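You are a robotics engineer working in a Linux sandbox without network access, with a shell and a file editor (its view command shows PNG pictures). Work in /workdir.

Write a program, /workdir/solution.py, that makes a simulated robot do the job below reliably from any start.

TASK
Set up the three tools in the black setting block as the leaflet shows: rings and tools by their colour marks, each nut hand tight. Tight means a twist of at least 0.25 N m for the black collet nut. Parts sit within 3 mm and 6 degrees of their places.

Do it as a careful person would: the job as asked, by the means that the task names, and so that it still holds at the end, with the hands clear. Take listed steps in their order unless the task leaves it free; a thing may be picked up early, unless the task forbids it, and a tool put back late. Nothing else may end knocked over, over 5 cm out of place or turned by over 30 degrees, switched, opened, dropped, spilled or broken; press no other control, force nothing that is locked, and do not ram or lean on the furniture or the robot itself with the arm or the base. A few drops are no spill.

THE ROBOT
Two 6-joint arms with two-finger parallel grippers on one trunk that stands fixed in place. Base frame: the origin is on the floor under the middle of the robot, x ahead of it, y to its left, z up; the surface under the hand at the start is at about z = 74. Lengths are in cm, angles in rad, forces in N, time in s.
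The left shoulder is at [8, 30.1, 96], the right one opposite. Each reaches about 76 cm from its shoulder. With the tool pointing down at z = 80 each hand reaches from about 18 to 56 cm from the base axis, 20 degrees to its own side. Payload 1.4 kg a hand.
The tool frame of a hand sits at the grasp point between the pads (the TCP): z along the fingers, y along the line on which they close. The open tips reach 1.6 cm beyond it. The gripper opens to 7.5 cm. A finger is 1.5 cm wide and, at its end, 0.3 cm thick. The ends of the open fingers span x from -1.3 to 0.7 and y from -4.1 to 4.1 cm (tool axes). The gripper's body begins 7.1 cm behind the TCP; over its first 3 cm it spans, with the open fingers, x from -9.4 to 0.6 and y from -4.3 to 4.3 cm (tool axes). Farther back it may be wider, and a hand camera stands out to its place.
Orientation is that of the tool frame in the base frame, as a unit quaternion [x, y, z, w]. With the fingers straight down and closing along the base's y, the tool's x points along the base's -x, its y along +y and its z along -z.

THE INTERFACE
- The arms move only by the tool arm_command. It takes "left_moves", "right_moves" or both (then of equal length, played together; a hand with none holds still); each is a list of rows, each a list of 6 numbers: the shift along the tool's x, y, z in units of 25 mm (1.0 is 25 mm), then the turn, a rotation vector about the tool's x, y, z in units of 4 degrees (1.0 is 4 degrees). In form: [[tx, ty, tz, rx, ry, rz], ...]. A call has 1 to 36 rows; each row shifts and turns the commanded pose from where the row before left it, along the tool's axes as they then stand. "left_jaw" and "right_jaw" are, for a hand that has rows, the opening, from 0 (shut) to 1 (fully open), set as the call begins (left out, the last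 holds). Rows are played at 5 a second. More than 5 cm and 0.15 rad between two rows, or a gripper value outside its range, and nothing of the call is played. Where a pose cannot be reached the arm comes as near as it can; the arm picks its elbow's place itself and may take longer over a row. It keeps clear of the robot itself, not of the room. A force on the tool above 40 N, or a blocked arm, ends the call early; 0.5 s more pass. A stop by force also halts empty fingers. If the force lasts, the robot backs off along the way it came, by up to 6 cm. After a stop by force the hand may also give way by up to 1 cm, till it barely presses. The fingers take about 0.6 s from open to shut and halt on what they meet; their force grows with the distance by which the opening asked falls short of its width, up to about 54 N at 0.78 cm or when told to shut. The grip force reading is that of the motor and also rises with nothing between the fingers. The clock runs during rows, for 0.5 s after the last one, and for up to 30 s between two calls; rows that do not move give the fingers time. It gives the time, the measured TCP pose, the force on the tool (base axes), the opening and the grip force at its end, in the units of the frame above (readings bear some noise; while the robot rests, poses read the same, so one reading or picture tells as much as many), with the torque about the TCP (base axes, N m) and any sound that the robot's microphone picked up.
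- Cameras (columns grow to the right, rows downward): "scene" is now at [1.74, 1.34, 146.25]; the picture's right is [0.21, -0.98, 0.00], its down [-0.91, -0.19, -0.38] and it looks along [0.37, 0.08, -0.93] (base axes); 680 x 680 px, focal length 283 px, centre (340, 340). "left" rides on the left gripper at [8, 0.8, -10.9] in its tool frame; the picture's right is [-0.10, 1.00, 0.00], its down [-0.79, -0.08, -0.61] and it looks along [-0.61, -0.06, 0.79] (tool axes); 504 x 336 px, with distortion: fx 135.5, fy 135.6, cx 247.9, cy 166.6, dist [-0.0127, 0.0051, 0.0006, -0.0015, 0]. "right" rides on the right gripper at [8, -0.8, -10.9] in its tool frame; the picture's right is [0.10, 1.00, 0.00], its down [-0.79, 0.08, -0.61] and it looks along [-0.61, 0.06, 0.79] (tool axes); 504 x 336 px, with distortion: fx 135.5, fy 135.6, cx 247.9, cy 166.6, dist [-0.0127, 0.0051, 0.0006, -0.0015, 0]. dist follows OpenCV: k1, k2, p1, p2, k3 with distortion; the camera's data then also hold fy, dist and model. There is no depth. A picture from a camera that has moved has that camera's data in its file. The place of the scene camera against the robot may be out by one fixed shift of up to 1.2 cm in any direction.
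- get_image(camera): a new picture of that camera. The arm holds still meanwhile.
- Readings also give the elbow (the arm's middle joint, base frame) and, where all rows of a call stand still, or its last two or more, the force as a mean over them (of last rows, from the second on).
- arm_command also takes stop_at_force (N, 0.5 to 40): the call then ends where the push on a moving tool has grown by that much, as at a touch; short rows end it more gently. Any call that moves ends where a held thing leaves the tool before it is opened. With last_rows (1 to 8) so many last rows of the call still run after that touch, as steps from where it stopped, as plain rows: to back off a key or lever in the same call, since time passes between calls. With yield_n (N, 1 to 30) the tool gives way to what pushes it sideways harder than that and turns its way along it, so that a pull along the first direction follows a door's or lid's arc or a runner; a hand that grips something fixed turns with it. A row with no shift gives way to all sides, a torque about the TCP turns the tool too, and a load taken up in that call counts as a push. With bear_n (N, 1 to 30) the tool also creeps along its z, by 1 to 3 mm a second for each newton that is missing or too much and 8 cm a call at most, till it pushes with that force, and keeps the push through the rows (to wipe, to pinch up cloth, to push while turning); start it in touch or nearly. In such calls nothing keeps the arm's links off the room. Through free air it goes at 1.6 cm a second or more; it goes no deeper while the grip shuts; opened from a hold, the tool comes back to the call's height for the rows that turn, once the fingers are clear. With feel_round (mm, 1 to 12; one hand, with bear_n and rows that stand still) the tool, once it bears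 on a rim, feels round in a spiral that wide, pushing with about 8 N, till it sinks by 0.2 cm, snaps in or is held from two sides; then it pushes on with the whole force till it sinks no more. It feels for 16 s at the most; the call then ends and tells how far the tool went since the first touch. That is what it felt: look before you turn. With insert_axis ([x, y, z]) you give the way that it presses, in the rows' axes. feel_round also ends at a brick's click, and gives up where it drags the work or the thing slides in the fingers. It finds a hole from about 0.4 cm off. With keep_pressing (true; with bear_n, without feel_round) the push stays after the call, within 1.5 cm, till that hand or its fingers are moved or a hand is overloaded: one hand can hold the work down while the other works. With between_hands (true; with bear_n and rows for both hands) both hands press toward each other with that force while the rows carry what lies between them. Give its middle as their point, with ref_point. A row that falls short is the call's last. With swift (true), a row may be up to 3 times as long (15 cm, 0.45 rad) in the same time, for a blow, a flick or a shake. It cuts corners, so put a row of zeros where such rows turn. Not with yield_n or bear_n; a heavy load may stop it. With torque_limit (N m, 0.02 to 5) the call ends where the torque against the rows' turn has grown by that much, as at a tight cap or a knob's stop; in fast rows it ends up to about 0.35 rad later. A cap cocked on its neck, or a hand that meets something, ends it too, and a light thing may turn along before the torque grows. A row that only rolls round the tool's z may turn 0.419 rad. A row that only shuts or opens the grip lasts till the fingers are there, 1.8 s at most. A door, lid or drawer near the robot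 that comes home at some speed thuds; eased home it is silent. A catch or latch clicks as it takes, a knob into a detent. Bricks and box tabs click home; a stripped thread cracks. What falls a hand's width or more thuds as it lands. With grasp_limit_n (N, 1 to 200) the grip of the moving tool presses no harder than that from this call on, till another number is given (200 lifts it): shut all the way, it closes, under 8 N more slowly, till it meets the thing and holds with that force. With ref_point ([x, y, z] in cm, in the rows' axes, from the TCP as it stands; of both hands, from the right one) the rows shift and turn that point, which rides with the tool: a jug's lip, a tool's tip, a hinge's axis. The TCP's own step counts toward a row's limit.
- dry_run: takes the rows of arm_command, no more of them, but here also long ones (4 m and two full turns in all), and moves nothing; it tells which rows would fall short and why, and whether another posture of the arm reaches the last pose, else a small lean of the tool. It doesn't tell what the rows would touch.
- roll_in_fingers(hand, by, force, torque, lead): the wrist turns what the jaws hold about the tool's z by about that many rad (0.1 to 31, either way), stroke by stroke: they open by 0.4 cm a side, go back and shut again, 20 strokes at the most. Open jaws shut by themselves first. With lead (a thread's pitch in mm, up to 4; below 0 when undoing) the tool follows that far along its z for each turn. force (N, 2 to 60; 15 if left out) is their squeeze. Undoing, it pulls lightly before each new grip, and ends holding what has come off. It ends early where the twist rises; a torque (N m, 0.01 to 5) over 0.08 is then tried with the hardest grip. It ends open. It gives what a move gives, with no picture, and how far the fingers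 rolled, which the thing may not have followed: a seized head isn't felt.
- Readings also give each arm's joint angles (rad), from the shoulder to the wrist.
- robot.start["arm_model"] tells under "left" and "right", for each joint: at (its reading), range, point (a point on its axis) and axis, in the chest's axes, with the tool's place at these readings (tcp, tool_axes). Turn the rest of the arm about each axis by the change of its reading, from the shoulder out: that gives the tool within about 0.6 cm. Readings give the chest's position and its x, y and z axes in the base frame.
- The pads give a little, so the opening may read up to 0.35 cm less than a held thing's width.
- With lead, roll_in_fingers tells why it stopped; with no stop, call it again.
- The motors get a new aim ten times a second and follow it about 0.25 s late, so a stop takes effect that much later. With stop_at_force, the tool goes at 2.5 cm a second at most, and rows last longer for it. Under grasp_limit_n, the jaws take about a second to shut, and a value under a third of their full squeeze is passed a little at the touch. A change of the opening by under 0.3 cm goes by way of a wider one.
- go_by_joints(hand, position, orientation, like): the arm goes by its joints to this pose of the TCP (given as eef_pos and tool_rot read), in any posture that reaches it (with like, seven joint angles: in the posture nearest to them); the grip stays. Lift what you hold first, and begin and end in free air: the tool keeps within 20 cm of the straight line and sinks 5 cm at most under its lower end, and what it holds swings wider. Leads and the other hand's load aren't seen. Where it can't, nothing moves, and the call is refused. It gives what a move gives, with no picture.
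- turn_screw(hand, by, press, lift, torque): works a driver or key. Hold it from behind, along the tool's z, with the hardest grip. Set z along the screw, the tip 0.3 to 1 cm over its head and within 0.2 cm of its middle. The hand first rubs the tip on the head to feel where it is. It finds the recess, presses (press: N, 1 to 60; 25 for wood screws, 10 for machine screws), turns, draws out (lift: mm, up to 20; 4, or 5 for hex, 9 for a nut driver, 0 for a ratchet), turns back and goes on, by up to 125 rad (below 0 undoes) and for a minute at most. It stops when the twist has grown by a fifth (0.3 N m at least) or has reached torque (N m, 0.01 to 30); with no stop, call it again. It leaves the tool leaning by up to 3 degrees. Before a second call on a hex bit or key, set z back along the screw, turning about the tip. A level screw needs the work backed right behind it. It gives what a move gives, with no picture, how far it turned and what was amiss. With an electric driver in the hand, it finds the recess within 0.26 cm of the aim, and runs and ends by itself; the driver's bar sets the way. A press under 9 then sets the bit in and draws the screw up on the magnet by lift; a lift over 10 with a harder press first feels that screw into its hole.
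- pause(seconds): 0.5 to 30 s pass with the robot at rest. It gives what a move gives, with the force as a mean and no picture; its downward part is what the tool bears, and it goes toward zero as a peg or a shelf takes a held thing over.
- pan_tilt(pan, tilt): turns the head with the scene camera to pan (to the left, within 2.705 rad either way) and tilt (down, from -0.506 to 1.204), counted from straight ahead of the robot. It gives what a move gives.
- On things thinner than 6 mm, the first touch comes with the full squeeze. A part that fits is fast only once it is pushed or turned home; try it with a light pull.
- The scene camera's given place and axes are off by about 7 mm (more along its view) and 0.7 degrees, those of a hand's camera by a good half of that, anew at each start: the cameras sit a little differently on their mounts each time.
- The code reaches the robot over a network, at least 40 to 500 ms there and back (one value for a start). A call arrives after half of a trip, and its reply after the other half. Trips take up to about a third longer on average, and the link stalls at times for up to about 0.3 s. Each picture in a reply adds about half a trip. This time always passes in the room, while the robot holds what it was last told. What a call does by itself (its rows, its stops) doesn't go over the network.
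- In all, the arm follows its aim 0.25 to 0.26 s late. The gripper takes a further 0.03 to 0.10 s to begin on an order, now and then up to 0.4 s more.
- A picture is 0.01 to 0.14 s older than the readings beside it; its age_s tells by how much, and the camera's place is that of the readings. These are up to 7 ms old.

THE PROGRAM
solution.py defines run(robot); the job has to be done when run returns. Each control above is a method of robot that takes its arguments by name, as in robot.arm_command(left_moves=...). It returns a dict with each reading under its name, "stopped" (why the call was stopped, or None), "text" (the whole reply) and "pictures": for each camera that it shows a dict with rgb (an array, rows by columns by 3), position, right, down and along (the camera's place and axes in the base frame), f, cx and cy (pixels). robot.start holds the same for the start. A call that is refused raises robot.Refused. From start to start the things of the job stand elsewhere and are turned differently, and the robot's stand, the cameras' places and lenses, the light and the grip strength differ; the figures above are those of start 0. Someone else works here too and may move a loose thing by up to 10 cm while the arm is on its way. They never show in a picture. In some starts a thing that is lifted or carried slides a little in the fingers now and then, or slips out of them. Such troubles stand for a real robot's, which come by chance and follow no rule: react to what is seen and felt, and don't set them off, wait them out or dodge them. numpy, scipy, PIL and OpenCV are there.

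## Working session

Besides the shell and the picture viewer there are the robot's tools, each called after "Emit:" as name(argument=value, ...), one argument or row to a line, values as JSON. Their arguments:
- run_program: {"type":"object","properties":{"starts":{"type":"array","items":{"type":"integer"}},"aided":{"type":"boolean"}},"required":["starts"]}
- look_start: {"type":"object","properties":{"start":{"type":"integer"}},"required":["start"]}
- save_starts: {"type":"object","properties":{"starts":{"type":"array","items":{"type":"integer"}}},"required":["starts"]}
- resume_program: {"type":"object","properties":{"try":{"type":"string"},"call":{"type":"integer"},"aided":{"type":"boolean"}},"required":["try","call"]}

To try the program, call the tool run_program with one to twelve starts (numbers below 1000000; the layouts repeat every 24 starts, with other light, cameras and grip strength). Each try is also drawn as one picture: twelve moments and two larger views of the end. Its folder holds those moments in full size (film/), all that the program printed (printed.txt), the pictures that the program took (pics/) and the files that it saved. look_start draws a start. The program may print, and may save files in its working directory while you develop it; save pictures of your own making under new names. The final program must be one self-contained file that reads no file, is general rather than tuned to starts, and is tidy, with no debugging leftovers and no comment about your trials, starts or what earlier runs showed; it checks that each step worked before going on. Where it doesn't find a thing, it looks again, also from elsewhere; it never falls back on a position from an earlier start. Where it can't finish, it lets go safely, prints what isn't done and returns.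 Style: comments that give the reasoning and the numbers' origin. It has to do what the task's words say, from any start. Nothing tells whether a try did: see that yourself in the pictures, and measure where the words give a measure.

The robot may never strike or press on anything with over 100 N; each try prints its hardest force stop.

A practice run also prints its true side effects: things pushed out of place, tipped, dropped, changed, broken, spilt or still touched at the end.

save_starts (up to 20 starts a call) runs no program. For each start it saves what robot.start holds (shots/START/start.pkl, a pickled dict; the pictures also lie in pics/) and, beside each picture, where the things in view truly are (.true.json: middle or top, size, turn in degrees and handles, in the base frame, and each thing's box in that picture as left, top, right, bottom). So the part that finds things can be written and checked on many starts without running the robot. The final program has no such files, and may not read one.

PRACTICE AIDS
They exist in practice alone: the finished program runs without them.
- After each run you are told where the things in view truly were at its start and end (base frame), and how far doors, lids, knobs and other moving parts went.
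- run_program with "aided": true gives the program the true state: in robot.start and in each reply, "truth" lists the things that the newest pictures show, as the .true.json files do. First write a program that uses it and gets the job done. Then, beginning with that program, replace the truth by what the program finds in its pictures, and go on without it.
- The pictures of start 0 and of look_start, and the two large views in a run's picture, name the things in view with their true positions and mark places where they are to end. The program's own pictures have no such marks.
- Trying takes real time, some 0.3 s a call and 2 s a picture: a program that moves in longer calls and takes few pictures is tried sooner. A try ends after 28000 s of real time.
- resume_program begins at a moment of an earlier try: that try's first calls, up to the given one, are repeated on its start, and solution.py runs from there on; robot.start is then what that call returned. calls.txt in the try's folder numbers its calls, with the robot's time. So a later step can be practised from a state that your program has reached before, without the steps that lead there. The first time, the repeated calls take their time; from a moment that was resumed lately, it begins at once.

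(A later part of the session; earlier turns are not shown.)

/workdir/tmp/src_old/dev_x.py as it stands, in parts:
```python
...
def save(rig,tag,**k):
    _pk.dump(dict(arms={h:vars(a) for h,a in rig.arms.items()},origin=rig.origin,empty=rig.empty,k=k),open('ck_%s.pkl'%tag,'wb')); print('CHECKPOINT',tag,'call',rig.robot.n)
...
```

Emit:
run_program(
  starts=[305,306,307,309,310,311],
)

```text
start 305: the program ran to its end; ended at 1431 s after 603 calls; force stops 0; side effects: none; picture: runs/043_start305/film.png
truly, at the start (base frame, cm): bare collet chuck middle [41.6, 36.4, 78.9], turned 94.0 degrees; red marker ring middle [45.4, 25.9, 74.7], turned -93.0 degrees; spring collet middle [37.6, 3.9, 75.7], turned -112.0 degrees; twist drill middle [58.3, -22.4, 80.2], turned -16.0 degrees; bare collet chuck middle [57.2, 47.1, 78.9], turned 120.0 degrees; yellow marker ring middle [35.7, 26.0, 74.7], turned -16.0 degrees; spring collet middle [40.7, -19.8, 75.7], turned -152.0 degrees; countersink middle [40.4, 19.1, 78.3], turned -64.0 degrees; bare collet chuck middle [71.8, 42.9, 78.9], turned 80.0 degrees; green marker ring middle [64.2, 36.3, 74.7], turned -91.0 degrees; spring collet middle [34.8, -26.4, 75.7], turned -20.0 degrees; edge finder middle [59.8, -17.1, 80.1], turned -16.0 degrees; black collet nut middle [42.7, 9.7, 75.2], turned 81.0 degrees; black collet nut middle [33.3, -1.7, 75.2], turned 79.0 degrees; black collet nut middle [39.6, -13.1, 75.2], turned 159.0 degrees; aluminium gripper finger middle [38.9, 60.9, 77.1], turned -90.0 degrees
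truly, at the end (base frame, cm): bare collet chuck middle [54.4, 23.9, 79.9], turned 89.0 degrees; red marker ring middle [54.4, 23.8, 81.5], turned -63.0 degrees; twist drill middle [54.3, 23.9, 88.1], turned 34.0 degrees; bare collet chuck middle [54.4, 13.9, 79.9], turned 90.0 degrees; yellow marker ring middle [54.4, 13.8, 81.5], turned 25.0 degrees; countersink middle [54.4, 13.9, 86.7], turned -64.0 degrees; bare collet chuck middle [54.4, 3.9, 79.9], turned 90.0 degrees; green marker ring middle [54.4, 3.8, 81.5], turned -128.0 degrees; edge finder middle [54.3, 3.9, 88.0], turned 14.0 degrees; black collet nut middle [54.4, 23.9, 85.1], turned 81.0 degrees; black collet nut middle [54.4, 13.9, 85.1], turned 87.0 degrees; black collet nut middle [54.4, 3.9, 85.1], turned 161.0 degrees; aluminium gripper finger middle [38.9, 60.9, 77.1], turned -90.0 degrees; aluminium gripper finger middle [38.9, 67.9, 77.1], turned -90.0 degrees; white box right front ear middle [38.8, -60.2, 74.1], turned to -0.0 degrees (shut 90.0, open 0.0); blue gripper cover middle [49.9, 66.9, 75.6], turned -90.0 degrees
truly, parts that move: white box inner wall turns from 90 (shut) to 0 (open) degrees: 0 at the start, 0 to 0 on the way, 0 at the end; white box right front ear turns from 90 (shut) to 0 (open) degrees: -0 at the start, -0 to -0 on the way, -0 at the end
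Looking again: the spring collet isn't where it was seen
All three tools are set up.

start 306: the program ran to its end; ended at 1418 s after 591 calls; force stops 0; side effects: none; picture: runs/043_start306/film.png
truly, at the start (base frame, cm): bare collet chuck middle [63.7, 14.3, 78.9], turned -98.0 degrees; red marker ring middle [47.9, 26.1, 74.7], turned -137.0 degrees; spring collet middle [39.2, -23.5, 75.7], turned -44.0 degrees; twist drill middle [62.6, -31.1, 80.2], turned 3.0 degrees; bare collet chuck middle [54.4, 39.2, 78.9], turned 57.0 degrees; yellow marker ring middle [44.9, 11.1, 74.7], turned 129.0 degrees; spring collet middle [45.9, 2.6, 75.7], turned 160.0 degrees; countersink middle [38.4, -17.0, 78.3], turned -104.0 degrees; bare collet chuck middle [61.2, 24.9, 78.9], turned -143.0 degrees; green marker ring middle [39.6, 39.0, 74.7], turned -102.0 degrees; spring collet middle [33.5, -6.8, 75.7], turned 108.0 degrees; edge finder middle [62.4, -25.6, 80.1], turned 3.0 degrees; black collet nut middle [35.7, 0.0, 75.2], turned 155.0 degrees; black collet nut middle [42.5, -9.2, 75.2], turned 68.0 degrees; black collet nut middle [44.8, -37.6, 75.2], turned 113.0 degrees; square flange middle [42.9, -45.1, 74.8], turned -95.0 degrees
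truly, at the end (base frame, cm): bare collet chuck middle [54.4, 3.9, 79.9], turned -90.0 degrees; red marker ring middle [54.4, 14.0, 81.5], turned -149.0 degrees; twist drill middle [54.4, 14.0, 88.1], turned 42.0 degrees; bare collet chuck middle [54.4, 13.9, 79.9], turned 90.0 degrees; yellow marker ring middle [54.4, 3.9, 81.5], turned 119.0 degrees; countersink middle [54.4, 3.9, 86.7], turned -73.0 degrees; bare collet chuck middle [54.4, -6.1, 79.9], turned -90.0 degrees; green marker ring middle [54.4, -6.2, 81.5], turned -101.0 degrees; edge finder middle [54.4, -6.1, 88.0], turned 41.0 degrees; black collet nut middle [54.4, 13.9, 85.1], turned 162.0 degrees; black collet nut middle [54.4, -6.1, 85.1], turned 37.0 degrees; black collet nut middle [54.4, 3.9, 85.1], turned 172.0 degrees; aluminium gripper finger middle [38.9, 57.9, 77.1], turned -90.0 degrees; toothed steel jaw middle [38.9, 69.0, 76.2], turned -90.0 degrees; aluminium gripper finger middle [38.9, 50.9, 77.1], turned -90.0 degrees; brass bush middle [38.9, -54.1, 75.0], turned -90.0 degrees
Looking again: the collet chuck isn't where it was seen
Looking again: stopped in row 2 (right hand): the held thing left the tool; the commanded pose is now the measured one
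All three tools are set up.

start 307: the program ran to its end; ended at 1548 s after 659 calls; force stops 0; side effects: none; picture: runs/043_start307/film.png
truly, at the start (base frame, cm): bare collet chuck middle [61.8, -4.3, 78.9], turned -168.0 degrees; red marker ring middle [36.5, 31.8, 74.7], turned -31.0 degrees; spring collet middle [57.4, -31.0, 75.7], turned -107.0 degrees; twist drill middle [58.6, -24.7, 80.2], turned 3.0 degrees; bare collet chuck middle [51.5, 41.1, 78.9], turned 98.0 degrees; yellow marker ring middle [41.5, 19.5, 74.7], turned -162.0 degrees; spring collet middle [44.9, 9.6, 75.7], turned -103.0 degrees; countersink middle [75.8, -25.3, 78.3], turned 106.0 degrees; bare collet chuck middle [55.2, 30.6, 78.9], turned -134.0 degrees; green marker ring middle [34.5, 45.7, 74.7], turned 180.0 degrees; spring collet middle [43.3, 0.4, 75.7], turned -106.0 degrees; edge finder middle [58.3, -19.2, 80.1], turned 3.0 degrees; black collet nut middle [37.3, 11.0, 75.2], turned -125.0 degrees; black collet nut middle [36.4, -9.7, 75.2], turned 22.0 degrees; black collet nut middle [36.7, -2.4, 75.2], turned -85.0 degrees; brass bush middle [38.9, -49.1, 75.0], turned -90.0 degrees
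truly, at the end (base frame, cm): bare collet chuck middle [54.4, -1.1, 79.9], turned -90.0 degrees; red marker ring middle [54.3, 18.9, 81.5], turned -2.0 degrees; twist drill middle [54.3, 18.9, 88.1], turned 65.0 degrees; bare collet chuck middle [54.4, 8.9, 79.9], turned 90.0 degrees; yellow marker ring middle [54.4, 8.9, 81.5], turned -163.0 degrees; countersink middle [54.4, 8.8, 86.7], turned 127.0 degrees; bare collet chuck middle [54.4, 18.9, 79.9], turned -90.0 degrees; green marker ring middle [54.4, -1.1, 81.5], turned 178.0 degrees; edge finder middle [54.3, -1.2, 88.0], turned 44.0 degrees; black collet nut middle [54.4, 8.9, 85.1], turned -136.0 degrees; black collet nut middle [54.4, 18.9, 85.1], turned 41.0 degrees; black collet nut middle [54.4, -1.1, 85.1], turned -115.0 degrees; aluminium gripper finger middle [38.9, 62.9, 77.1], turned -90.0 degrees; aluminium gripper finger middle [38.9, 55.9, 77.1], turned -90.0 degrees; white box right front ear middle [38.8, -65.2, 74.1], turned to -0.0 degrees (shut 90.0, open 0.0); blue gripper cover middle [49.9, 61.9, 75.6], turned -90.0 degrees
truly, parts that move: white box right front ear turns from 90 (shut) to 0 (open) degrees: -0 at the start, -0 to -0 on the way, -0 at the end; white box inner wall turns from 90 (shut) to 0 (open) degrees: 0 at the start, 0 to 0 on the way, 0 at the end
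Looking again: the twist drill doesn't go home
All three tools are set up.

start 309: the program ran to its end; ended at 1185 s after 526 calls; force stops 0; side effects: none; picture: runs/043_start309/film.png
truly, at the start (base frame, cm): bare collet chuck middle [59.0, 51.1, 78.9], turned -109.0 degrees; red marker ring middle [41.8, 36.7, 74.7], turned -158.0 degrees; spring collet middle [47.5, -25.0, 75.7], turned -81.0 degrees; twist drill middle [61.1, -22.7, 80.2], turned -18.0 degrees; bare collet chuck middle [36.8, 48.0, 78.9], turned -175.0 degrees; yellow marker ring middle [41.7, 24.6, 74.7], turned 24.0 degrees; spring collet middle [45.3, 6.6, 75.7], turned 89.0 degrees; countersink middle [62.4, -5.7, 78.3], turned -154.0 degrees; bare collet chuck middle [61.9, 20.3, 78.9], turned -73.0 degrees; green marker ring middle [53.0, 38.5, 74.7], turned 150.0 degrees; spring collet middle [38.2, 6.1, 75.7], turned 13.0 degrees; edge finder middle [62.8, -17.4, 80.1], turned -18.0 degrees; black collet nut middle [41.0, 12.1, 75.2], turned 90.0 degrees; black collet nut middle [36.3, -5.9, 75.2], turned -4.0 degrees; black collet nut middle [42.1, -12.6, 75.2], turned -154.0 degrees; brass bush middle [38.9, -44.1, 75.0], turned -90.0 degrees
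truly, at the end (base frame, cm): bare collet chuck middle [54.4, 23.9, 79.9], turned -91.0 degrees; red marker ring middle [54.3, 23.9, 81.5], turned -178.0 degrees; twist drill middle [54.4, 24.0, 88.1], turned 22.0 degrees; bare collet chuck middle [54.4, 13.9, 79.9], turned 90.0 degrees; yellow marker ring middle [54.4, 14.0, 81.5], turned 16.0 degrees; countersink middle [54.3, 13.9, 86.7], turned -126.0 degrees; bare collet chuck middle [54.4, 3.9, 79.9], turned -90.0 degrees; green marker ring middle [54.4, 3.9, 81.5], turned 112.0 degrees; edge finder middle [54.4, 3.9, 88.0], turned 1.0 degrees; black collet nut middle [54.4, 23.9, 85.1], turned 91.0 degrees; black collet nut middle [54.4, 3.9, 85.1], turned -3.0 degrees; black collet nut middle [54.4, 13.9, 85.1], turned -138.0 degrees; aluminium gripper finger middle [38.9, 60.9, 77.1], turned -90.0 degrees; aluminium gripper finger middle [38.9, 67.9, 77.1], turned -90.0 degrees; white box right front ear middle [38.8, -60.2, 74.1], turned to -0.0 degrees (shut 90.0, open 0.0); white box right side middle [38.8, -70.9, 74.1], turned to 0.0 degrees (shut 90.0, open 0.0)
truly, parts that move: white box inner wall turns from 90 (shut) to 0 (open) degrees: 0 at the start, 0 to 0 on the way, 0 at the end; white box right front ear turns from 90 (shut) to 0 (open) degrees: -0 at the start, -0 to -0 on the way, -0 at the end; white box right side turns from 90 (shut) to 0 (open) degrees: 0 at the start, 0 to 0 on the way, 0 at the end
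All three tools are set up.

start 310: the program ran to its end; ended at 1239 s after 543 calls; force stops 0; side effects: none; picture: runs/043_start310/film.png
truly, at the start (base frame, cm): bare collet chuck middle [31.8, 28.8, 78.9], turned 152.0 degrees; red marker ring middle [34.3, 14.6, 74.7], turned -70.0 degrees; spring collet middle [62.4, -39.9, 75.7], turned -122.0 degrees; twist drill middle [55.6, -42.0, 80.2], turned 0.0 degrees; bare collet chuck middle [43.8, 35.5, 78.9], turned -132.0 degrees; yellow marker ring middle [44.9, 13.0, 74.7], turned -153.0 degrees; spring collet middle [34.6, -43.4, 75.7], turned 94.0 degrees; countersink middle [30.4, -32.9, 78.3], turned 94.0 degrees; bare collet chuck middle [55.9, 14.8, 78.9], turned -159.0 degrees; green marker ring middle [46.1, 25.8, 74.7], turned 166.0 degrees; spring collet middle [28.6, -28.0, 75.7], turned -60.0 degrees; edge finder middle [55.6, -36.5, 80.1], turned 0.0 degrees; black collet nut middle [37.6, -10.7, 75.2], turned -135.0 degrees; black collet nut middle [38.7, -21.4, 75.2], turned -19.0 degrees; black collet nut middle [40.1, -43.2, 75.2], turned -4.0 degrees; square flange middle [37.9, -55.1, 74.8], turned -95.0 degrees
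truly, at the end (base frame, cm): bare collet chuck middle [49.4, -16.1, 79.9], turned 89.0 degrees; red marker ring middle [49.3, 3.9, 81.5], turned -94.0 degrees; twist drill middle [49.3, 3.9, 88.1], turned 51.0 degrees; bare collet chuck middle [49.4, 3.9, 79.9], turned -91.0 degrees; yellow marker ring middle [49.4, -6.0, 81.5], turned -151.0 degrees; countersink middle [49.4, -6.1, 86.7], turned 148.0 degrees; bare collet chuck middle [49.4, -6.1, 79.9], turned 89.0 degrees; green marker ring middle [49.4, -16.1, 81.5], turned 87.0 degrees; edge finder middle [49.4, -16.1, 88.0], turned 30.0 degrees; black collet nut middle [49.4, 3.9, 85.1], turned -137.0 degrees; black collet nut middle [49.4, -16.1, 85.1], turned -42.0 degrees; black collet nut middle [49.4, -6.1, 85.1], turned 18.0 degrees; spacer middle [42.9, -64.1, 74.8], turned -90.0 degrees; brass bush middle [33.9, -64.1, 75.0], turned -90.0 degrees; toothed steel jaw middle [33.9, 59.0, 76.2], turned -90.0 degrees; square flange middle [37.9, -55.1, 74.8], turned -95.0 degrees
All three tools are set up.

start 311: the program ran to its end; ended at 1252 s after 511 calls; force stops 0; side effects: none; picture: runs/043_start311/film.png
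truly, at the start (base frame, cm): bare collet chuck middle [45.9, 22.9, 78.9], turned 86.0 degrees; red marker ring middle [32.9, 22.7, 74.7], turned -65.0 degrees; spring collet middle [39.7, 3.9, 75.7], turned -55.0 degrees; twist drill middle [53.8, -20.3, 80.2], turned -25.0 degrees; bare collet chuck middle [44.9, 33.5, 78.9], turned -16.0 degrees; yellow marker ring middle [34.4, 13.9, 74.7], turned 11.0 degrees; spring collet middle [41.0, 9.8, 75.7], turned 91.0 degrees; countersink middle [58.7, 14.9, 78.3], turned 143.0 degrees; bare collet chuck middle [65.9, 37.7, 78.9], turned -53.0 degrees; green marker ring middle [35.4, 35.8, 74.7], turned 167.0 degrees; spring collet middle [39.1, -20.9, 75.7], turned 145.0 degrees; edge finder middle [56.2, -15.4, 80.1], turned -25.0 degrees; black collet nut middle [32.9, -9.6, 75.2], turned 42.0 degrees; black collet nut middle [40.7, -9.8, 75.2], turned 32.0 degrees; black collet nut middle [29.3, -26.1, 75.2], turned 94.0 degrees; square flange middle [37.9, -45.1, 74.8], turned -95.0 degrees
truly, at the end (base frame, cm): bare collet chuck middle [49.4, 13.9, 79.9], turned 89.0 degrees; red marker ring middle [49.4, 14.0, 81.5], turned -76.0 degrees; twist drill middle [49.4, 14.0, 88.1], turned 13.0 degrees; bare collet chuck middle [49.4, 3.9, 79.9], turned -90.0 degrees; yellow marker ring middle [49.4, 3.9, 81.5], turned -8.0 degrees; countersink middle [49.3, 3.9, 86.7], turned 133.0 degrees; bare collet chuck middle [49.4, -6.1, 79.9], turned -90.0 degrees; green marker ring middle [49.4, -6.1, 81.5], turned 37.0 degrees; edge finder middle [49.3, -6.1, 88.0], turned -46.0 degrees; black collet nut middle [49.4, 13.9, 85.1], turned -53.0 degrees; black collet nut middle [49.4, -6.1, 85.1], turned 22.0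 degrees; black collet nut middle [49.4, 3.9, 85.1], turned 110.0 degrees; aluminium gripper finger middle [33.9, 57.9, 77.1], turned -90.0 degrees; blue gripper cover middle [44.9, 56.9, 75.6], turned -90.0 degrees; aluminium gripper finger middle [33.9, 50.9, 77.1], turned -90.0 degrees; toothed steel jaw middle [33.9, 69.0, 76.2], turned -90.0 degrees
All three tools are set up.
```

```bash
cd /workdir && cat mk.sh && cat src/h_job.py
```

```text
#!/bin/bash
cd /workdir; cat src/[a-h]_*.py src/dev_log.py src/dev_x.py "$@" > solution.py; python3 -c "import ast;ast.parse(open('solution.py').read())"


# ---------------------------------------------------------------------------------------------
# The job

THREAD = np.radians(1460)                     # a nut runs down 0.6 cm in this turn, after dropping 0.2 cm onto its thread
# The torque reading holds up to 0.15 N m of the joints' friction, so this leaves 0.4 for the 0.25 asked.
TIGHT = 0.55
ATTEMPTS = 22                                 # each slip or surprise costs one
# Parts find their way in from 0.3 cm off. One that catches is tried again by that much ahead or aside, and
# further along the view, which is the least sure way.
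PECKS = ((0, 0), (-0.3, 0), (0.3, 0), (0, 0.3), (0, -0.3), (-0.6, 0), (0.6, 0))


class Job(Rig):
    def see_again(self, arm, part):
        """Fit a part anew from over it; where that is unsure, as behind the block, also from 7 cm higher."""
        fits, over = [settled(part.shape, part.T, [self.look(arm)], 0.35)], arm.wanted
        if fits[0][1] < 1:
            self.play({arm: paced(arm, [over, lifted(arm, over, arm.true()[2, 3] + 7, 0)])})
            fits.append(settled(part.shape, part.T, [self.look(arm)], 0.35))
            self.play({arm: paced(arm, [arm.wanted, over])})
        T, score = max(fits, key=lambda fit: fit[1])
        if score < (1.0 if part.shape is CHUCK else 0.7):               # a chuck's evidence is faint anyway
            self.bench.miss(part)
            raise Trouble("the %s isn't where it was seen" % part.shape.name)
        return T

    def fetch(self, move):
        """Take the part. Returns False where it stands a little otherwise than planned for."""
        arm, part, shape = move.arm, move.part, move.part.shape
        arm.failed.append(move.grip())        # till it has worked
        self.travel(arm, raised(move.grip(), shape.hover), move.opening)
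        self.creep(arm, raised(move.grip(), shape.hover))
        if part.place and shape is not CHUCK:
            self.look(arm)
        else:
            before, part.T = part.T, self.see_again(arm, part)
            d = difference(part.T, before)
            if np.linalg.norm(d[3:]) > 1.0 or np.linalg.norm(d[:3]) > 0.25:
                arm.failed.pop()
                return False
            part.T = shifted(part.T, -np.clip(d[3:] / 2, -0.15, 0.15))  # within 0.3 cm, the survey is as good a guide
        G = move.grip()
        if leeway(arm.joints(raised(G, np.array([0, shape.hover])))).min() < 0:     # the look has shown it to be farther
            arm.failed.pop()
            return False
        self.go(arm, raised(G, shape.hover - 0.7), G)
        short = np.linalg.norm(difference(G, arm.true())[3:])
        if short > 1.3:                       # friction leaves it 0.6 cm short at most
            raise Trouble("the fingers have come down on something by the %s" % shape.name)
        if short > 0.25:
            self.creep(arm, G, 0.2)
        self.wait(arm, 8, jaw=0, grasp_limit_n=shape.squeeze)
        arm.widths = move.widths
        if not arm.holds(0.45):
            self.bench.miss(part)
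            raise Trouble("the fingers missed the %s" % shape.name)
        arm.failed.pop()
        # A collet looks much the same either way round, but its head reads 2.35 cm between the pads and its foot 1.95.
        if shape is COLLET and part.found_anew and not part.place and (arm.opening < 2.18) == (part.T[2, 2] > -0.7):
            part.T = other_way_round(shape, part.T)
            self.let_go(arm, shape)
            return False
        part.T = skewed(shape, part.T, move.skew)
        arm.part, arm.hold, arm.taken = part, centred(inv(arm.true()) @ part.T), (part.T, part.place, arm.true())
        above = raised(G, rise_over(shape, part.T))
        above = eased(arm, above) if shape is CHUCK and not part.place else above
        arm.force, part.place, part.home = shape.weight * EZ, None, False
        self.lift(arm, above)
        return True

    def check_hold(self, arm):
        if not arm.holds(0.6):
            raise Trouble("the %s has slipped from the fingers" % arm.part.shape.name)

    def bring(self, arm, goal, place):
        """Carry the part to over its goal, and see there how it lies in the fingers. Returns the goal, turned
        about its axis to where the arm has the least strain."""
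        shape, rise = arm.part.shape, rise_over(arm.part.shape, goal)
        goals = spun(goal, HEADINGS[list(spins(shape))])
        space = self.bench.space([arm.part] + (self.bench.stack(place) if place else []))
        self.check_hold(arm)
        costs = strain(arm, goals @ inv(arm.hold), rise, space, shape.opening)
        if np.isinf(costs.min()):
            raise Trouble("the %s can't be put down as it is held" % shape.name)
        goal = goals[np.argmin(costs)]
        over = raised(goal @ inv(arm.hold), rise)
        self.travel(arm, over)
        self.creep(arm, over)
        self.check_hold(arm)
        shot = self.look(arm)
        arm.hold = in_hand(shape, arm.true(), arm.hold, shot)
        return goal

    def sink(self, arm, aim, height):
        """Lower the part to this height over the aim, and tell how high it has stayed. The soft arm trails by
        up to 0.4 cm, and presses only 8 N for each cm."""
        try:
            self.go(arm, raised(aim @ inv(arm.hold), height), step=0.6, free=False)
        except Trouble as trouble:
            if "blocked" not in str(trouble):   # far out, the sag under a chuck may pass for that, and only sets it down
                raise
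        self.check_hold(arm)
        return (arm.true() @ arm.hold)[2, 3] - aim[2, 3]

    def enter(self, arm, aim, gate, free):
        """Get the part past a height at which it may catch. Where it does, it is lifted and tried a little
        aside. Creeping takes room, so it is only done while the part is free. Returns the aim that has worked, or None."""
        across = arm.true()[:3, 1] * (1, 1, 0)
        for ahead, aside in PECKS:
            entry = shifted(aim, ahead * np.cross(across, EZ) + aside * across)
            self.lift(arm, raised(entry @ inv(arm.hold), gate + 0.7))
            if free:
                self.creep(arm, raised(entry @ inv(arm.hold), gate + 0.5), 0.12)
            height = self.sink(arm, entry, gate - 1.0)
            if gate - 0.55 < height < gate - 0.3:                       # friction alone may hold it back that much
                height = self.sink(arm, entry, gate - 1.4)
            if height <= gate - 0.55:
                return entry
        return None

    def lower(self, arm, goal, place):
        """Lower the part gate by gate, and tell whether it can be let go. Past the first gate it can't
        stray any more, and often finds its way home better without the fingers."""
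        shape, aim = arm.part.shape, goal
        into_stand = [2.5] if shape.slim and not lies(goal) else []
        for k, gate in enumerate([gate - shape.seat for gate in shape.gates] if place else into_stand):
            aim = self.enter(arm, aim, gate, free=k == 0)
            if aim is None and k == 0:
                self.lift(arm, raised(goal @ inv(arm.hold), rise_over(shape, goal)))
            if aim is None:
                return k > 0
        # The fingertips would reach the chuck's nose before a collet is home; it drops the last 0.5 cm.
        end = 0.5 if place and shape is COLLET else -0.1
        # A chuck's turn is seen to within 0.1 rad, and from 0.06 on its flange stays on the lugs.
        twists = [twist for twist in (0.1, -0.1, 0.16, -0.16)
                  if place and shape is CHUCK and leeway(arm.joints(spun(aim, twist) @ inv(arm.hold))) > 0]
        for twist, urge in [(0, 0), (0, 0.4)] + [(twist, 0.4) for twist in twists]:
            if self.sink(arm, spun(aim, twist), end - urge) < end + 0.45:
                break
        return True

    def let_go(self, arm, shape):
        """Hand the weight over, let the arm's springs relax so that it doesn't jump, open, and rise."""
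        arm.force = np.zeros(3)
        self.go(arm, arm.true(), free=False)
        self.wait(arm, 3, jaw=arm.widths[1] + 2)
        arm.part = None
        self.go(arm, raised(arm.true(), shape.hover))

    def inspect(self, part, shot):
        """See that a part is in its place, and how high. One that isn't there has to be found anew."""
        seat = self.bench.seat(part.shape, part.place)
        height, score = standing(part.shape, seat, [shot])
        if score < 0.6 * part.shape.sure:     # the part underneath hides some of its outline
            self.bench.parts.remove(part)
            raise Trouble("the %s isn't in the %s place" % (part.shape.name, part.place))
        part.sit(part.place, seat, height)

    def put(self, arm, goal, place):
        part = arm.part
        if not any(self.lower(arm, self.bring(arm, goal, place), place) for _ in range(2)):
            if place and part.shape is NUT and part.found_anew:         # the wrong way round, it stays on the collet
                T, origin, G = arm.taken
                arm.hold, arm.taken = arm.hold @ inv(T) @ other_way_round(NUT, T), (other_way_round(NUT, T), origin, G)
            raise Trouble("the %s doesn't go home" % part.shape.name)
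        part.T, part.place = goal, place
        self.let_go(arm, part.shape)
        if place:
            self.inspect(part, self.look(arm))

    def tighten(self, nut):
        """Run the nut down stroke by stroke, the hand circling it, then twist it tight."""
        stack = self.bench.stack(nut.place)
        # Round a tool, the gripper's body clears the tip from a lean of 40 degrees on.
        leans = LEANS[(LEANS > 0.7) | (stack[-1] is nut)]
        arm, lean, first, last = best_stroke(self.arms, nut.T[:3, 3], self.bench.space(stack), leans[leans < 1.0])

        def grip(heading):
            sunk = 0.2 + 0.6 * min(nut.turned / THREAD, 1.0)
            return shifted(NUT.grasp(heading, lean), self.bench.seat(NUT, nut.place)[:3, 3] - sunk * EZ)

        def circle(start, end, pause, **options):
            headings = np.linspace(start, end, int(abs(end - start) / 0.125) + 2)[1:]
            self.play({arm: [arm.wanted] * pause + arm.route([grip(h) for h in headings] + [grip(end)])}, **options)

        def heading_now():
            return np.arctan2(-arm.true()[0, 1], arm.true()[1, 1])

        def torque():
            return self.reply[arm.hand + "_ft_torque"][2]

        back, start = pose(p=-5 * EZ), (first + last) / 2 + 0.25
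        self.travel(arm, grip(start) @ back, NUT.opening)
        self.look(arm)
        self.go(arm, grip(start))
        snug, nut.tight = nut.turned > THREAD, False
        while not nut.tight and nut.turned < 2 * THREAD:
            # To run it down, 0.6 cm short of the nut's width gives some 40 N, which slips before harm is done.
            self.wait(arm, 4, jaw=0 if snug else NUT.width - 0.6, grasp_limit_n=200)
            if abs(arm.opening - NUT.width) > 0.45:
                raise Trouble("the fingers missed the nut")
            if snug:
                for heading in start - 0.05 * np.arange(1, 15):         # the torque grows by 0.13 N m a step
                    self.play({arm: arm.route([grip(heading)] * 2)}, free=False)
                    nut.tight = torque() > TIGHT
                    if nut.tight:
                        break
            else:
                arm.force = (-1.0 if nut.turned else -3.0) * EZ         # a light push makes the thread catch
                circle(start, last, 0, free=False, torque_limit=0.25)
            snug, arm.force = not snug and (self.reply["stopped"] or torque() > 0.22), np.zeros(3)
            nut.turned += start - heading_now()
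            if snug or nut.tight:
                self.go(arm, nudged(arm.true(), np.r_[0.07 * EZ, 0, 0, 0]), free=False)     # unwind before opening
            start = (first + last) / 2 + 0.25 if snug or nut.tight else first
            circle(heading_now(), start, 3, jaw=NUT.opening)
        self.go(arm, grip(start) @ back)
        self.regain()
        nut.tight = nut.tight and nut.turned > 0.85 * THREAD            # any sooner, it has only jammed
        if not nut.tight:
            raise Trouble("the %s nut doesn't get tight" % nut.place)
        nut.T = raised(self.bench.seat(NUT, nut.place), -0.8)
        if stack[-1] is not nut:
            self.inspect(stack[-1], self.look(arm))

    def put_back(self, arm):
        """Return the part to where it was taken from. If need be, the hand just goes back to where it took it."""
        part, (T, place, G) = arm.part, arm.taken
        try:
            self.put(arm, T, place)
        except Trouble:
            if arm.part and arm.opening > 0.3:
                self.travel(arm, raised(G, rise_over(part.shape, T)))
                self.go(arm, G, step=0.6, free=False)
                self.let_go(arm, part.shape)

    def withdraw(self):
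        """Empty the hands, and park them."""
        for arm in self.arms:
            if arm.part and arm.opening > 0.3:
                self.put_back(arm)
            if arm.part or arm.opening < OPEN - 0.5:
                lost, arm.part, arm.force = arm.part, None, np.zeros(3)
                self.bench.parts = [part for part in self.bench.parts if part is not lost]
                self.wait(arm, 3, jaw=arm.opening + 2)
            if arm.true()[2, 3] < TABLE + 15:   # a part that has slipped may stand or lie anywhere near
                self.play({arm: paced(arm, [arm.wanted, lifted(arm, arm.wanted, TABLE + 16, 0)])})
            self.park(arm)

    def do(self, step):
        """One step of the leaflet, for all three places."""
        for _ in range(12):
            for nut in self.bench.parts:
                if nut.shape is NUT and nut.done and not nut.tight:
                    self.tighten(nut)
            move = next_move(self.bench, self.arms, step)
            if move is None:
                return
            if self.fetch(move):
                self.put(move.arm, move.goal, move.place)
        raise Trouble("the %ss don't get to their places" % step)

    def work(self, attempt):
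        """Look at how things stand, and do whatever of the leaflet is left."""
        if self.bench:
            self.withdraw()
        else:
            self.begin()
        self.survey(attempt)
        for step in STEPS:
            self.do(step)
        for nut in self.bench.parts:          # a collet chuck is tightened with the tool in: make sure of each
            if nut.shape is NUT:
                self.tighten(nut)

    def undone(self):
        """What is left to do, in words."""
        if not self.bench:
            return ["everything"]
        return (["the %s of the %s place" % (step, colour) for colour in COLOURS for step in STEPS
                 if not self.bench.has(step, colour)]
                + ["tightening the %s nut" % nut.place for nut in self.bench.parts
                   if nut.shape is NUT and nut.done and not nut.tight])


def run(robot):
    job = Job(robot)
    failures = (Trouble, ValueError)          # a fit or a plan that has no solution is a failed step like any other
    for attempt in range(ATTEMPTS):
        try:
            job.work(attempt)
            if not job.undone():
                break
        except failures as trouble:
            print("Looking again:", trouble)
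    for _ in range(3):
        try:
            job.withdraw()
            break
        except failures as trouble:
            print("Withdrawing again:", trouble)
    print("Not done: " + ", ".join(job.undone()) if job.undone() else "All three tools are set up.")
```

```bash
cd /workdir && for r in 042_start301 041_start293 042_start304 043_start306 043_start307; do echo == $r; ls runs/$r/pics | grep png | grep scene | tr '\n' ' '; echo; ls runs/$r/pics | grep png | wc -l; done; cat src/dev_log.py | head -80; cat src/dev_x.py | head -60; cat brief.sh seg.sh
```

```text
== 042_start301
000_scene.png 006_scene.png 559_scene.png 
88
== 041_start293
000_scene.png 006_scene.png 296_scene.png 
93
== 042_start304
000_scene.png 006_scene.png 069_scene.png 298_scene.png 
101
== 043_start306
000_scene.png 006_scene.png 070_scene.png 427_scene.png 
101
== 043_start307
000_scene.png 006_scene.png 625_scene.png 
89

import pickle as _pk, time as _tm
class Rec:
    """development only: records every call"""
    def __init__(s, robot):
        s._r = robot; s.start = robot.start; s.Refused = robot.Refused; s.n = 0; s.truth = None
        s._f = open('log.pkl', 'wb'); s._put('start', {}, robot.start)
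    def _put(s, name, k, r):
        s.truth = r.get('truth') or s.truth
        r = dict(r); r.pop('text', None) if name in ('get_image',) else None
        r['pictures'] = {c: {a: b for a, b in p.items() if a != 'rgb'} for c, p in r.get('pictures', {}).items()}
        _pk.dump((s.n, name, k, r), s._f); s._f.flush()
    def note(s, **k):
        _pk.dump((s.n, 'note', k, {}), s._f); s._f.flush()
    def __getattr__(s, name):
        def f(**k):
            s.n += 1
            r = getattr(s._r, name)(**k); s._put(name, k, r); return r
        return f

# ---- development only
import traceback as _tb, time as _time, resource as _res
np.set_printoptions(precision=2,suppress=True,linewidth=200)
_out=open('out.txt','w'); _print=print
def print(*a): _out.write(' '.join(map(str,a))+'\n'); _out.flush()
def _snap(o): return np.array([49.4+5*round((o[0]-49.4)/5),3.9+5*round((o[1]-3.9)/5),74.])
_NAMES={'collet chuck':'bare collet chuck','collet nut':'black collet nut',**{c+' ring':c+' marker ring' for c in COLOURS}}
_J=None
def _truth(shape,T):
    off=_snap(_J.bench.origin)-_J.bench.origin; c=apply(T,shape.height/2*EZ)+off
    L=[t for t in (_J.robot.truth or []) if t['name']==_NAMES.get(shape.name,shape.name)]
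    if not L: return 'no truth'
    t=min(L,key=lambda t:np.linalg.norm(t['centre']-c))
    return 'true-est %s tilt %s/%.0f'%(t['centre']-c,t['tilt'],np.degrees(np.arccos(np.clip(T[2,2],-1,1))))+(' dyaw %.0f'%((t['yaw']-np.degrees(np.arctan2(T[1,0],T[0,0]))+90)%180-90) if shape is CHUCK else '')
def _say(*a): print('%4d %6.1f'%(_J.robot.n,_J.reply['time']),*a)
def _wrap(owner,name,before=None,after=None):
    f=getattr(owner,name) if owner else globals()[name]
    def g(*a,**k):
        if before: before(*a,**k)
        r=f(*a,**k)
        if after: after(r,*a,**k)
        return r
    setattr(owner,name,g) if owner else globals().__setitem__(name,g)
_in=[]
def _ck(job):
    _pk.dump(dict(arms=job.arms,bench=job.bench,shapes=SHAPES),_Slim(open('ck_%d.pkl'%job.robot.n,'wb')))
def _state(job): return dict(arms=[dict(vars(a),part=job.bench.parts.index(a.part) if a.part else None) for a in job.arms],origin=job.bench.origin,fixed=job.bench.fixed.astype('f2'),clutter=job.bench.clutter.astype('f2'),first=job.bench.first_clutter.astype('f2'),parts=[dict(vars(p),shape=p.shape.name) for p in job.bench.parts])
def _ck(job):
    import gzip
    with gzip.open('ck_%d.pkl'%job.robot.n,'wb') as f: _pk.dump(_state(job),f)
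def restore(robot,run,n):
    import gzip
    d=_pk.load(gzip.open('/workdir/runs/%s/ck_%d.pkl'%(run,n))); job=Job.__new__(Job); job.robot=robot; job.reply=robot.start
    job.bench=Bench(d['origin']); job.bench.fixed,job.bench.clutter=d['fixed'].astype('f4'),d['clutter'].astype('f4'); job.bench.first_clutter=d.get('first',d['clutter']).astype('f4')
    for v in d['parts']:
        p=Part(None,None); vars(p).update(v); p.shape=next(s for s in SHAPES if s.name==v['shape']); job.bench.parts.append(p)
    job.arms=[]
    for v in d['arms']:
        a=Arm.__new__(Arm); a.failed=[]; a.given_mount=v['mount']; vars(a).update(v); a.part=None if v['part'] is None else job.bench.parts[v['part']]; job.arms.append(a)
    globals()['_J']=job; return job
def _init(r,job,robot): globals()['_J']=job
_wrap(Job,'__init__',after=_init)
def _f0(job,m):
    _ck(job); _in[:]=['fetch']; G=m.grip()
    _say('FETCH',m.part.shape.name,m.part.T[:3,3],m.arm.hand,'lean %.0f head %.0f cost %.1f ->'%(np.degrees(np.arccos(-G[2,2])),np.degrees(np.arctan2(-G[0,1],G[1,1])),m.cost),m.place or m.goal[:2,3],'' if m.part.T[2,2]>.7 else 'NOTE toppled skew %.0f slant %.0f goal up %.1f'%(np.degrees(m.skew),np.degrees(np.arccos(-m.grasp[2,2])),m.goal[2,2]))
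def _f1(r,job,m):
    _in[:]=[]; _say('  lifted' if r else '  replan','op %.2f'%m.arm.opening,_truth(m.part.shape,m.arm.true()@m.arm.hold) if r else '')
_wrap(Job,'fetch',_f0,_f1)
_wrap(None,'settled',after=lambda r,shape,T,shots,doubt:_in==['fetch'] and _say('  seen score %.2f moved'%r[1],r[0][:3,3]-T[:3,3],_truth(shape,r[0])))
_wrap(None,'in_hand',after=lambda r,shape,T,hold,shot:_say('  inhand d',difference(T@r,T@hold)[3:],_truth(shape,T@r)))
_wrap(Job,'lower',lambda job,arm,goal,place:(_ck(job),_in.__setitem__(slice(None),['lower',goal])),lambda r,*a:(_in.clear(),r or _say('  NOTE lower failed')))
def _g1(r,job,arm,*goals,**k):
    if _in[:1]==['lower'] and k.get('step')==.6:
        T=arm.true()@arm.hold; _say('    down cmd %.2f foot'%((goals[-1]@arm.hold)[2,3]-_in[1][2,3]),T[:3,3]-_in[1][:3,3],'F',np.array(job.reply[arm.hand+'_wrist_force']),_truth(arm.part.shape,T))
    if _in==['fetch'] and len(goals)==2: _say('    at grasp',difference(arm.true(),goals[-1])[3:])
_wrap(Job,'go',after=_g1)
_n=[0]
_wrap(Job,'creep',lambda job,*a:_n.__setitem__(0,job.robot.n),lambda r,job,arm,T,tol=9:tol<9 and _say('    crept %d'%(job.robot.n-_n[0]),difference(arm.true(),T)[3:]))
def _p1(r,job,arm,shape):
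#!/bin/bash
# brief.sh run... : the notable lines of a run's log
for r in "$@"; do echo "== $r"; grep -a "Looking\|Not done\|Withdrawing\|##\|Error\|END\|replan\|NOTE\|lacking \['\|lying \[(" /workdir/runs/$r/out.txt | sed 's/; the commanded pose.*//' | cut -c1-${W:-170} | head -${H:-14}; done
#!/bin/bash
# seg.sh run from to : log lines of these calls
awk -v a=$2 -v b=$3 '($1+0>=a && $1+0<=b)' /workdir/runs/$1/out.txt | sed 's/  */ /g; s/\[ /[/g; s/ \]/]/g' | cut -c1-${W:-170} | head -${H:-60}
```

```bash
cd /workdir && cat src/g_rig.py
```

```text
# ---------------------------------------------------------------------------------------------
# Moving and looking

def hand_pose(hand, x, y, z, heading, lean):
    """A tool pose, given for the left hand in cm and degrees and mirrored for the right."""
    return pose(attitude(np.radians(heading) * SIDE[hand], np.radians(lean)), (x, y * SIDE[hand], z))


FACING_WALL, PARKED = (46, 48, 114, 25, 72), (38, 62, 112, 45, 60)
# Six views of its half of the bench for each hand, high enough to clear the tallest tool. The right hand takes
# each row of three in reverse, so that the hands stay 58 cm apart.
VIEWS = (((34, 52, 100, 30, 8), (32, 30, 100, 0, 8), (34, 10, 100, -30, 8)),
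         ((52, 8, 100, -15, 27), (56, 30, 100, 0, 27), (52, 50, 100, 10, 27)))
PRELOAD = np.array([0.007, 0.012, 0.012, 0.012, 0.01, 0.01])           # rad; about the joints' play


class Rig:
    def __init__(self, robot):
        self.robot, self.reply = robot, robot.start
        self.arms = [Arm(hand, robot.start) for hand in HANDS]
        self.bench = None

    def take(self, reply):
        self.reply = reply
        for arm in self.arms:
            arm.read(reply)

    def play(self, routes, jaw=None, free=True, **options):
        """Play routes of joint readings, keyed by arm. In free air the joints' friction is learnt anew.
        A stop is trouble, unless a torque limit asks for it and the nut holds or slips in the fingers."""
        routes = {arm: list(route) for arm, route in routes.items()}
        while any(routes.values()):
            paths = {arm: arm.commands(route) for arm, route in routes.items()}
            for arm, path in paths.items():
                poses = np.array(path + path[-1:] * (max(map(len, paths.values())) - len(path)))
                steps, arm.aim = inv(poses[:-1]) @ poses[1:], poses[-1]
                options[arm.hand + "_moves"] = np.c_[steps[:, :3, 3] / 2.5, np.degrees(rotvec(steps[:, :3, :3])) / 4].tolist()
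                if jaw is not None:
                    options[arm.hand + "_jaw"] = float(np.clip(jaw / OPEN, 0, 1))
            try:
                self.take(self.robot.arm_command(**options))
                stopped = next((key for key in self.reply if "out of reach" in key), self.reply["stopped"])
            except self.robot.Refused as refusal:
                stopped = "refused: %s" % refusal
            if stopped and "torque_limit" in options and ("torque" in stopped or "left the tool" in stopped):
                for arm in self.arms:                                   # both are now told to stay as they stand
                    arm.aim, arm.wanted, arm.exerted = reading(self.reply, arm.hand), arm.q, np.zeros(3)
                return
            if stopped:
                self.regain()
                raise Trouble(stopped)
        for arm in routes if free else ():
            if np.linalg.norm(difference(arm.true(arm.wanted), arm.true())[3:]) > 3.0:      # it trails by 1.5 cm at most
                self.regain()
                raise Trouble("the %s hand has met something" % arm.hand)
            arm.feel_friction()

    def by_joints(self, arm, T):
        """Command a pose in one move. Tells whether the robot took the order."""
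        try:
            self.take(self.robot.go_by_joints(
                hand=arm.hand, position=T[:3, 3].tolist(), like=np.insert(arm.q, 2, 0).tolist(),
                orientation=Rotation.from_matrix(T[:3, :3]).as_quat().tolist()))
        except self.robot.Refused:
            return False
        arm.aim = T
        return True

    def regain(self):
        """Rows count from the pose last commanded, and after a stop that is known only roughly. Sending each
        arm to where it stands, or failing that a little out and up, makes it known again."""
        for arm in self.arms:
            arm.force = arm.exerted = arm.force * (arm.opening > 0.3)
            arm.aim, arm.wanted = reading(self.reply, arm.hand), arm.q
            any(self.by_joints(arm, T) for T in shifted(arm.target(0.0), np.outer((0, 3), EX + EZ)))
            arm.wanted = arm.q

    def wait(self, arm, rows, **options):
        self.play({arm: [arm.wanted] * rows}, free=False, **options)

    def go(self, arm, *goals, step=1.5, **options):
        """Straight on through the goals (true poses), slowing down at the last."""
        poses = [arm.true(arm.wanted)]
        for T in goals:
            poses += between(poses[-1], T, step, 0.085)
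        d = difference(poses[-2], poses[-1])
        self.play({arm: arm.route(poses[1:-1] + [nudged(poses[-1], d * share) for share in (0.35, 0.08, 0.0)])}, **options)

    def lift(self, arm, T):
        """A short way up to T. Far out, an arm that has just lifted a chuck trails enough to count as blocked.
        There it goes by its joints: first it takes up the weight, and at the end it is left to come to rest."""
        start, q = arm.wanted, arm.route([T])[0]
        if arm.sag(q, arm.force) < 0.14 or T[2, 3] < arm.true()[2, 3]:
            return self.go(arm, T, step=1.0, free=False)
        laden, arm.way, arm.exerted = arm.exerted.any(), np.sign(q - start), arm.force
        for share in (1.0,) if laden else (0.15, 1.0):
            arm.wanted = start + share * (q - start)
            stopped = self.reply["stopped"] if self.by_joints(arm, arm.target(arm.way)) else "the lift was refused"
            if stopped:
                self.regain()
                raise Trouble(stopped)
        if not laden:
            self.take(self.robot.pause(seconds=1.0))
            arm.feel_friction()

    def creep(self, arm, T, tolerance=np.inf):
        """Come to T with each joint arriving from the side from which it will go on downward. That way
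        the friction acts alike each time, and the tool comes to rest within about 0.6 mm."""
        way = np.where(arm.joints(raised(T, -2)) < arm.joints(T), -1.0, 1.0)
        for _ in range(4):
            q = arm.route([T])[0]
            self.play({arm: [q - share * way * PRELOAD for share in (1, 1, 0.9, 0.55, 0.25, 0.07, 0)]})
            if np.linalg.norm(difference(T, arm.true())[3:] * (1, 1, 0.5)) < tolerance:
                break

    def swing(self, *poses):
        """Both arms at once, high over the bench."""
        goals = {arm: drawn_in(arm, hand_pose(arm.hand, *T)) for arm, T in zip(self.arms, poses)}
        self.play({arm: paced(arm, [arm.wanted, q]) for arm, q in goals.items() if q is not None}, OPEN)

    def travel(self, arm, T, jaw=None):
        """To a pose by a clear way, with the other arm parked."""
        other = self.arms[arm is self.arms[0]]
        if np.linalg.norm(T[:3, 3] - hand_pose(arm.hand, *PARKED)[:3, 3]) > 1:
            self.park(other)
        balls = hand_balls(arm.hand, max(arm.opening, jaw or 0))
        if arm.part:
            skin = apply(arm.hold, arm.part.shape.skin[::len(arm.part.shape.skin) // 100 + 1])
            balls = np.vstack([balls, np.c_[skin, np.full(len(skin), 0.1)]])
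        self.play({arm: find_way(arm, arm.route([T])[0], self.bench.space([arm.part]), balls)}, jaw)

    def park(self, arm):
        T = hand_pose(arm.hand, *PARKED)
        if np.linalg.norm(arm.true()[:3, 3] - T[:3, 3]) > 5:
            self.travel(arm, T)

    def picture(self, camera):
        return Shot(self.robot.get_image(camera=camera)["pictures"][camera])

    def locate(self, shot, prior):
        """Fit a picture to the bench, leaving out what the parts hide. See `fit_camera`."""
        shot = shot.without(apply(part.T, part.shape.skin[::5]) for part in self.bench.parts)
        return fit_camera(shot, self.bench.outline(shot.C[:3, 3]), shot.C, prior)

    def look(self, arm, again=True):
        """A picture by this hand's camera. The arm learns from it where it truly is."""
        shot = self.picture(arm.hand)
        arm.read_off(shot)
        shot.C, prior = arm.camera()
        shot = shot.without(apply(arm.true(), P) for P in hand_pieces(arm.opening))
        shot.balance()
        if arm.part:
            arm.part.T = arm.true() @ arm.hold
        x, covariance, share = self.locate(shot, prior)
        shot.located = share > 0.35
        if shot.located:
            # The arm's own belief went into the fit; take it out again, or it would count twice.
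            wide = np.linalg.inv(np.linalg.inv(covariance) - 0.96 * np.linalg.inv(prior))
            arm.learn(nudged(shot.C, wide @ np.linalg.solve(covariance, x)), wide)
            shot.C = arm.camera()[0]
        elif again:                           # the hand may still be swaying, which the readings don't show
            self.take(self.robot.pause(seconds=2.0))
            return self.look(arm, again=False)
        return shot

    def begin(self):
        """Find the block, and measure how each hand's camera sits by the dark fingers against the plain wall."""
        self.swing(FACING_WALL, FACING_WALL)
        for arm in self.arms:
            shot = self.picture(arm.hand)
            shot.image /= np.median(shot.image)
            prior = np.diag([0.005] * 3 + [0.45] * 3) ** 2
            arm.mount = nudged(arm.mount, fit_camera(shot, hand_outline(arm.hand, arm.opening), arm.mount, prior)[0])
        self.robot.pan_tilt(pan=0.0, tilt=1.0)

    def survey(self, variant=0):
        """Look the whole bench over, from raised hands. Each variant moves the hands' views by a few cm."""
        scene = self.picture("scene")
        scene.balance()
        self.bench = self.bench or Bench(find_block(scene))
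        scene.C = nudged(scene.C, self.locate(scene, np.diag([0.015] * 3 + [1.5] * 3) ** 2)[0])
        shots, shift = [scene], ((0, 0, 0, 0, 0), (5, -6, -2, -10, 8), (-2, 5, -2, 10, 0))[variant % 3]
        for row in VIEWS:
            for left, right in zip(row, row[::-1]):
                self.swing(np.add(left, shift), np.add(right, shift))
                shots += [shot for shot in map(self.look, self.arms) if shot.located]
        self.bench.take_in(shots)
```

```bash
cd /workdir && ls runs/042_start301/pics | grep png | tail -26 | tr '\n' ' '; echo; sed -n 515,560p runs/042_start301/calls.txt | tr '\n' ';'; echo; for r in 041_start293:296 042_start304:298 043_start306:427 043_start307:625; do n=${r#*:}; d=${r%:*}; echo == $d; ls runs/$d/pics | grep png | awk -F_ -v n=$n '$1+0<=n && $1+0>n-60' | tr '\n' ' '; echo; done
```

```text
505_left.png 509_right.png 519_right.png 528_right.png 530_right.png 559_scene.png 561_left.png 562_right.png 564_left.png 565_right.png 567_left.png 568_right.png 570_left.png 571_right.png 573_left.png 574_right.png 576_left.png 577_right.png 580_right.png 594_right.png 596_right.png 612_right.png 615_left.png 626_left.png 628_left.png 640_left.png 
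515 1330.6 s get_image;516 1334.0 s arm_command;517 1334.4 s get_image;518 1334.9 s get_image;519 1339.8 s arm_command;520 1343.9 s arm_command;521 1344.2 s get_image;522 1346.4 s arm_command;523 1348.2 s arm_command;524 1349.4 s arm_command;525 1350.7 s arm_command;526 1351.9 s arm_command;527 1353.1 s arm_command;528 1354.3 s arm_command;529 1355.5 s arm_command;530 1357.1 s arm_command;531 1359.4 s arm_command;532 1361.4 s arm_command;533 1362.4 s go_by_joints;534 1363.5 s go_by_joints;535 1363.8 s get_image;536 1366.3 s arm_command;537 1366.6 s get_image;538 1368.8 s arm_command;539 1370.6 s arm_command;540 1371.8 s arm_command;541 1373.0 s arm_command;542 1374.3 s arm_command;543 1375.5 s arm_command;544 1376.7 s arm_command;545 1377.9 s arm_command;546 1379.1 s arm_command;547 1380.8 s arm_command;548 1383.0 s arm_command;549 1385.0 s arm_command;550 1386.0 s go_by_joints;551 1387.1 s go_by_joints;552 1387.4 s get_image;553 1393.7 s arm_command;554 1400.4 s arm_command;555 1400.7 s get_image;556 1403.1 s arm_command;557 1405.1 s arm_command;558 1406.4 s arm_command;559 1407.6 s arm_command;560 1408.8 s arm_command;
== 041_start293
241_right.png 248_right.png 259_right.png 263_right.png 269_right.png 278_right.png 283_left.png 296_scene.png 
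== 042_start304
241_left.png 246_right.png 253_right.png 261_right.png 264_right.png 271_right.png 283_right.png 286_right.png 298_scene.png 
== 043_start306
369_right.png 371_right.png 427_scene.png 
== 043_start307
604_right.png 625_scene.png 
```

```bash
cd /workdir && python3 -c "
from PIL import Image
L=[('042_start301','528_right'),('042_start301','530_right'),('041_start293','283_left'),('042_start304','286_right'),('043_start306','371_right'),('043_start307','604_right')]
W=Image.new('RGB',(504*3,336*2))
for k,(r,p) in enumerate(L): W.paste(Image.open('runs/%s/pics/%s.png'%(r,p)).convert('RGB'),(504*(k%3),336*(k//3)))
W.save('/tmp/m.png')
"; sed -n 465,503p runs/042_start301/calls.txt | tr '\n' ';'
```

```text
465 1247.0 s arm_command;466 1249.2 s arm_command;467 1250.6 s arm_command;468 1252.2 s arm_command;469 1254.5 s arm_command;470 1254.8 s get_image;471 1259.0 s arm_command;472 1259.4 s get_image;473 1261.6 s arm_command;474 1263.2 s arm_command;475 1264.4 s arm_command;476 1265.6 s arm_command;477 1266.8 s arm_command;478 1268.0 s arm_command;479 1269.3 s arm_command;480 1270.5 s arm_command;481 1271.7 s arm_command;482 1272.9 s arm_command;483 1274.1 s arm_command;484 1275.4 s arm_command;485 1276.6 s arm_command;486 1277.8 s arm_command;487 1279.0 s arm_command;488 1280.2 s arm_command;489 1286.1 s arm_command;490 1287.9 s arm_command;491 1289.0 s arm_command;492 1290.4 s arm_command;493 1291.4 s go_by_joints;494 1292.5 s go_by_joints;495 1293.9 s arm_command;496 1295.3 s arm_command;497 1297.3 s arm_command;498 1304.6 s arm_command;499 1306.6 s arm_command;500 1306.9 s get_image;501 1313.1 s arm_command;502 1313.4 s get_image;503 1313.9 s get_image;
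```

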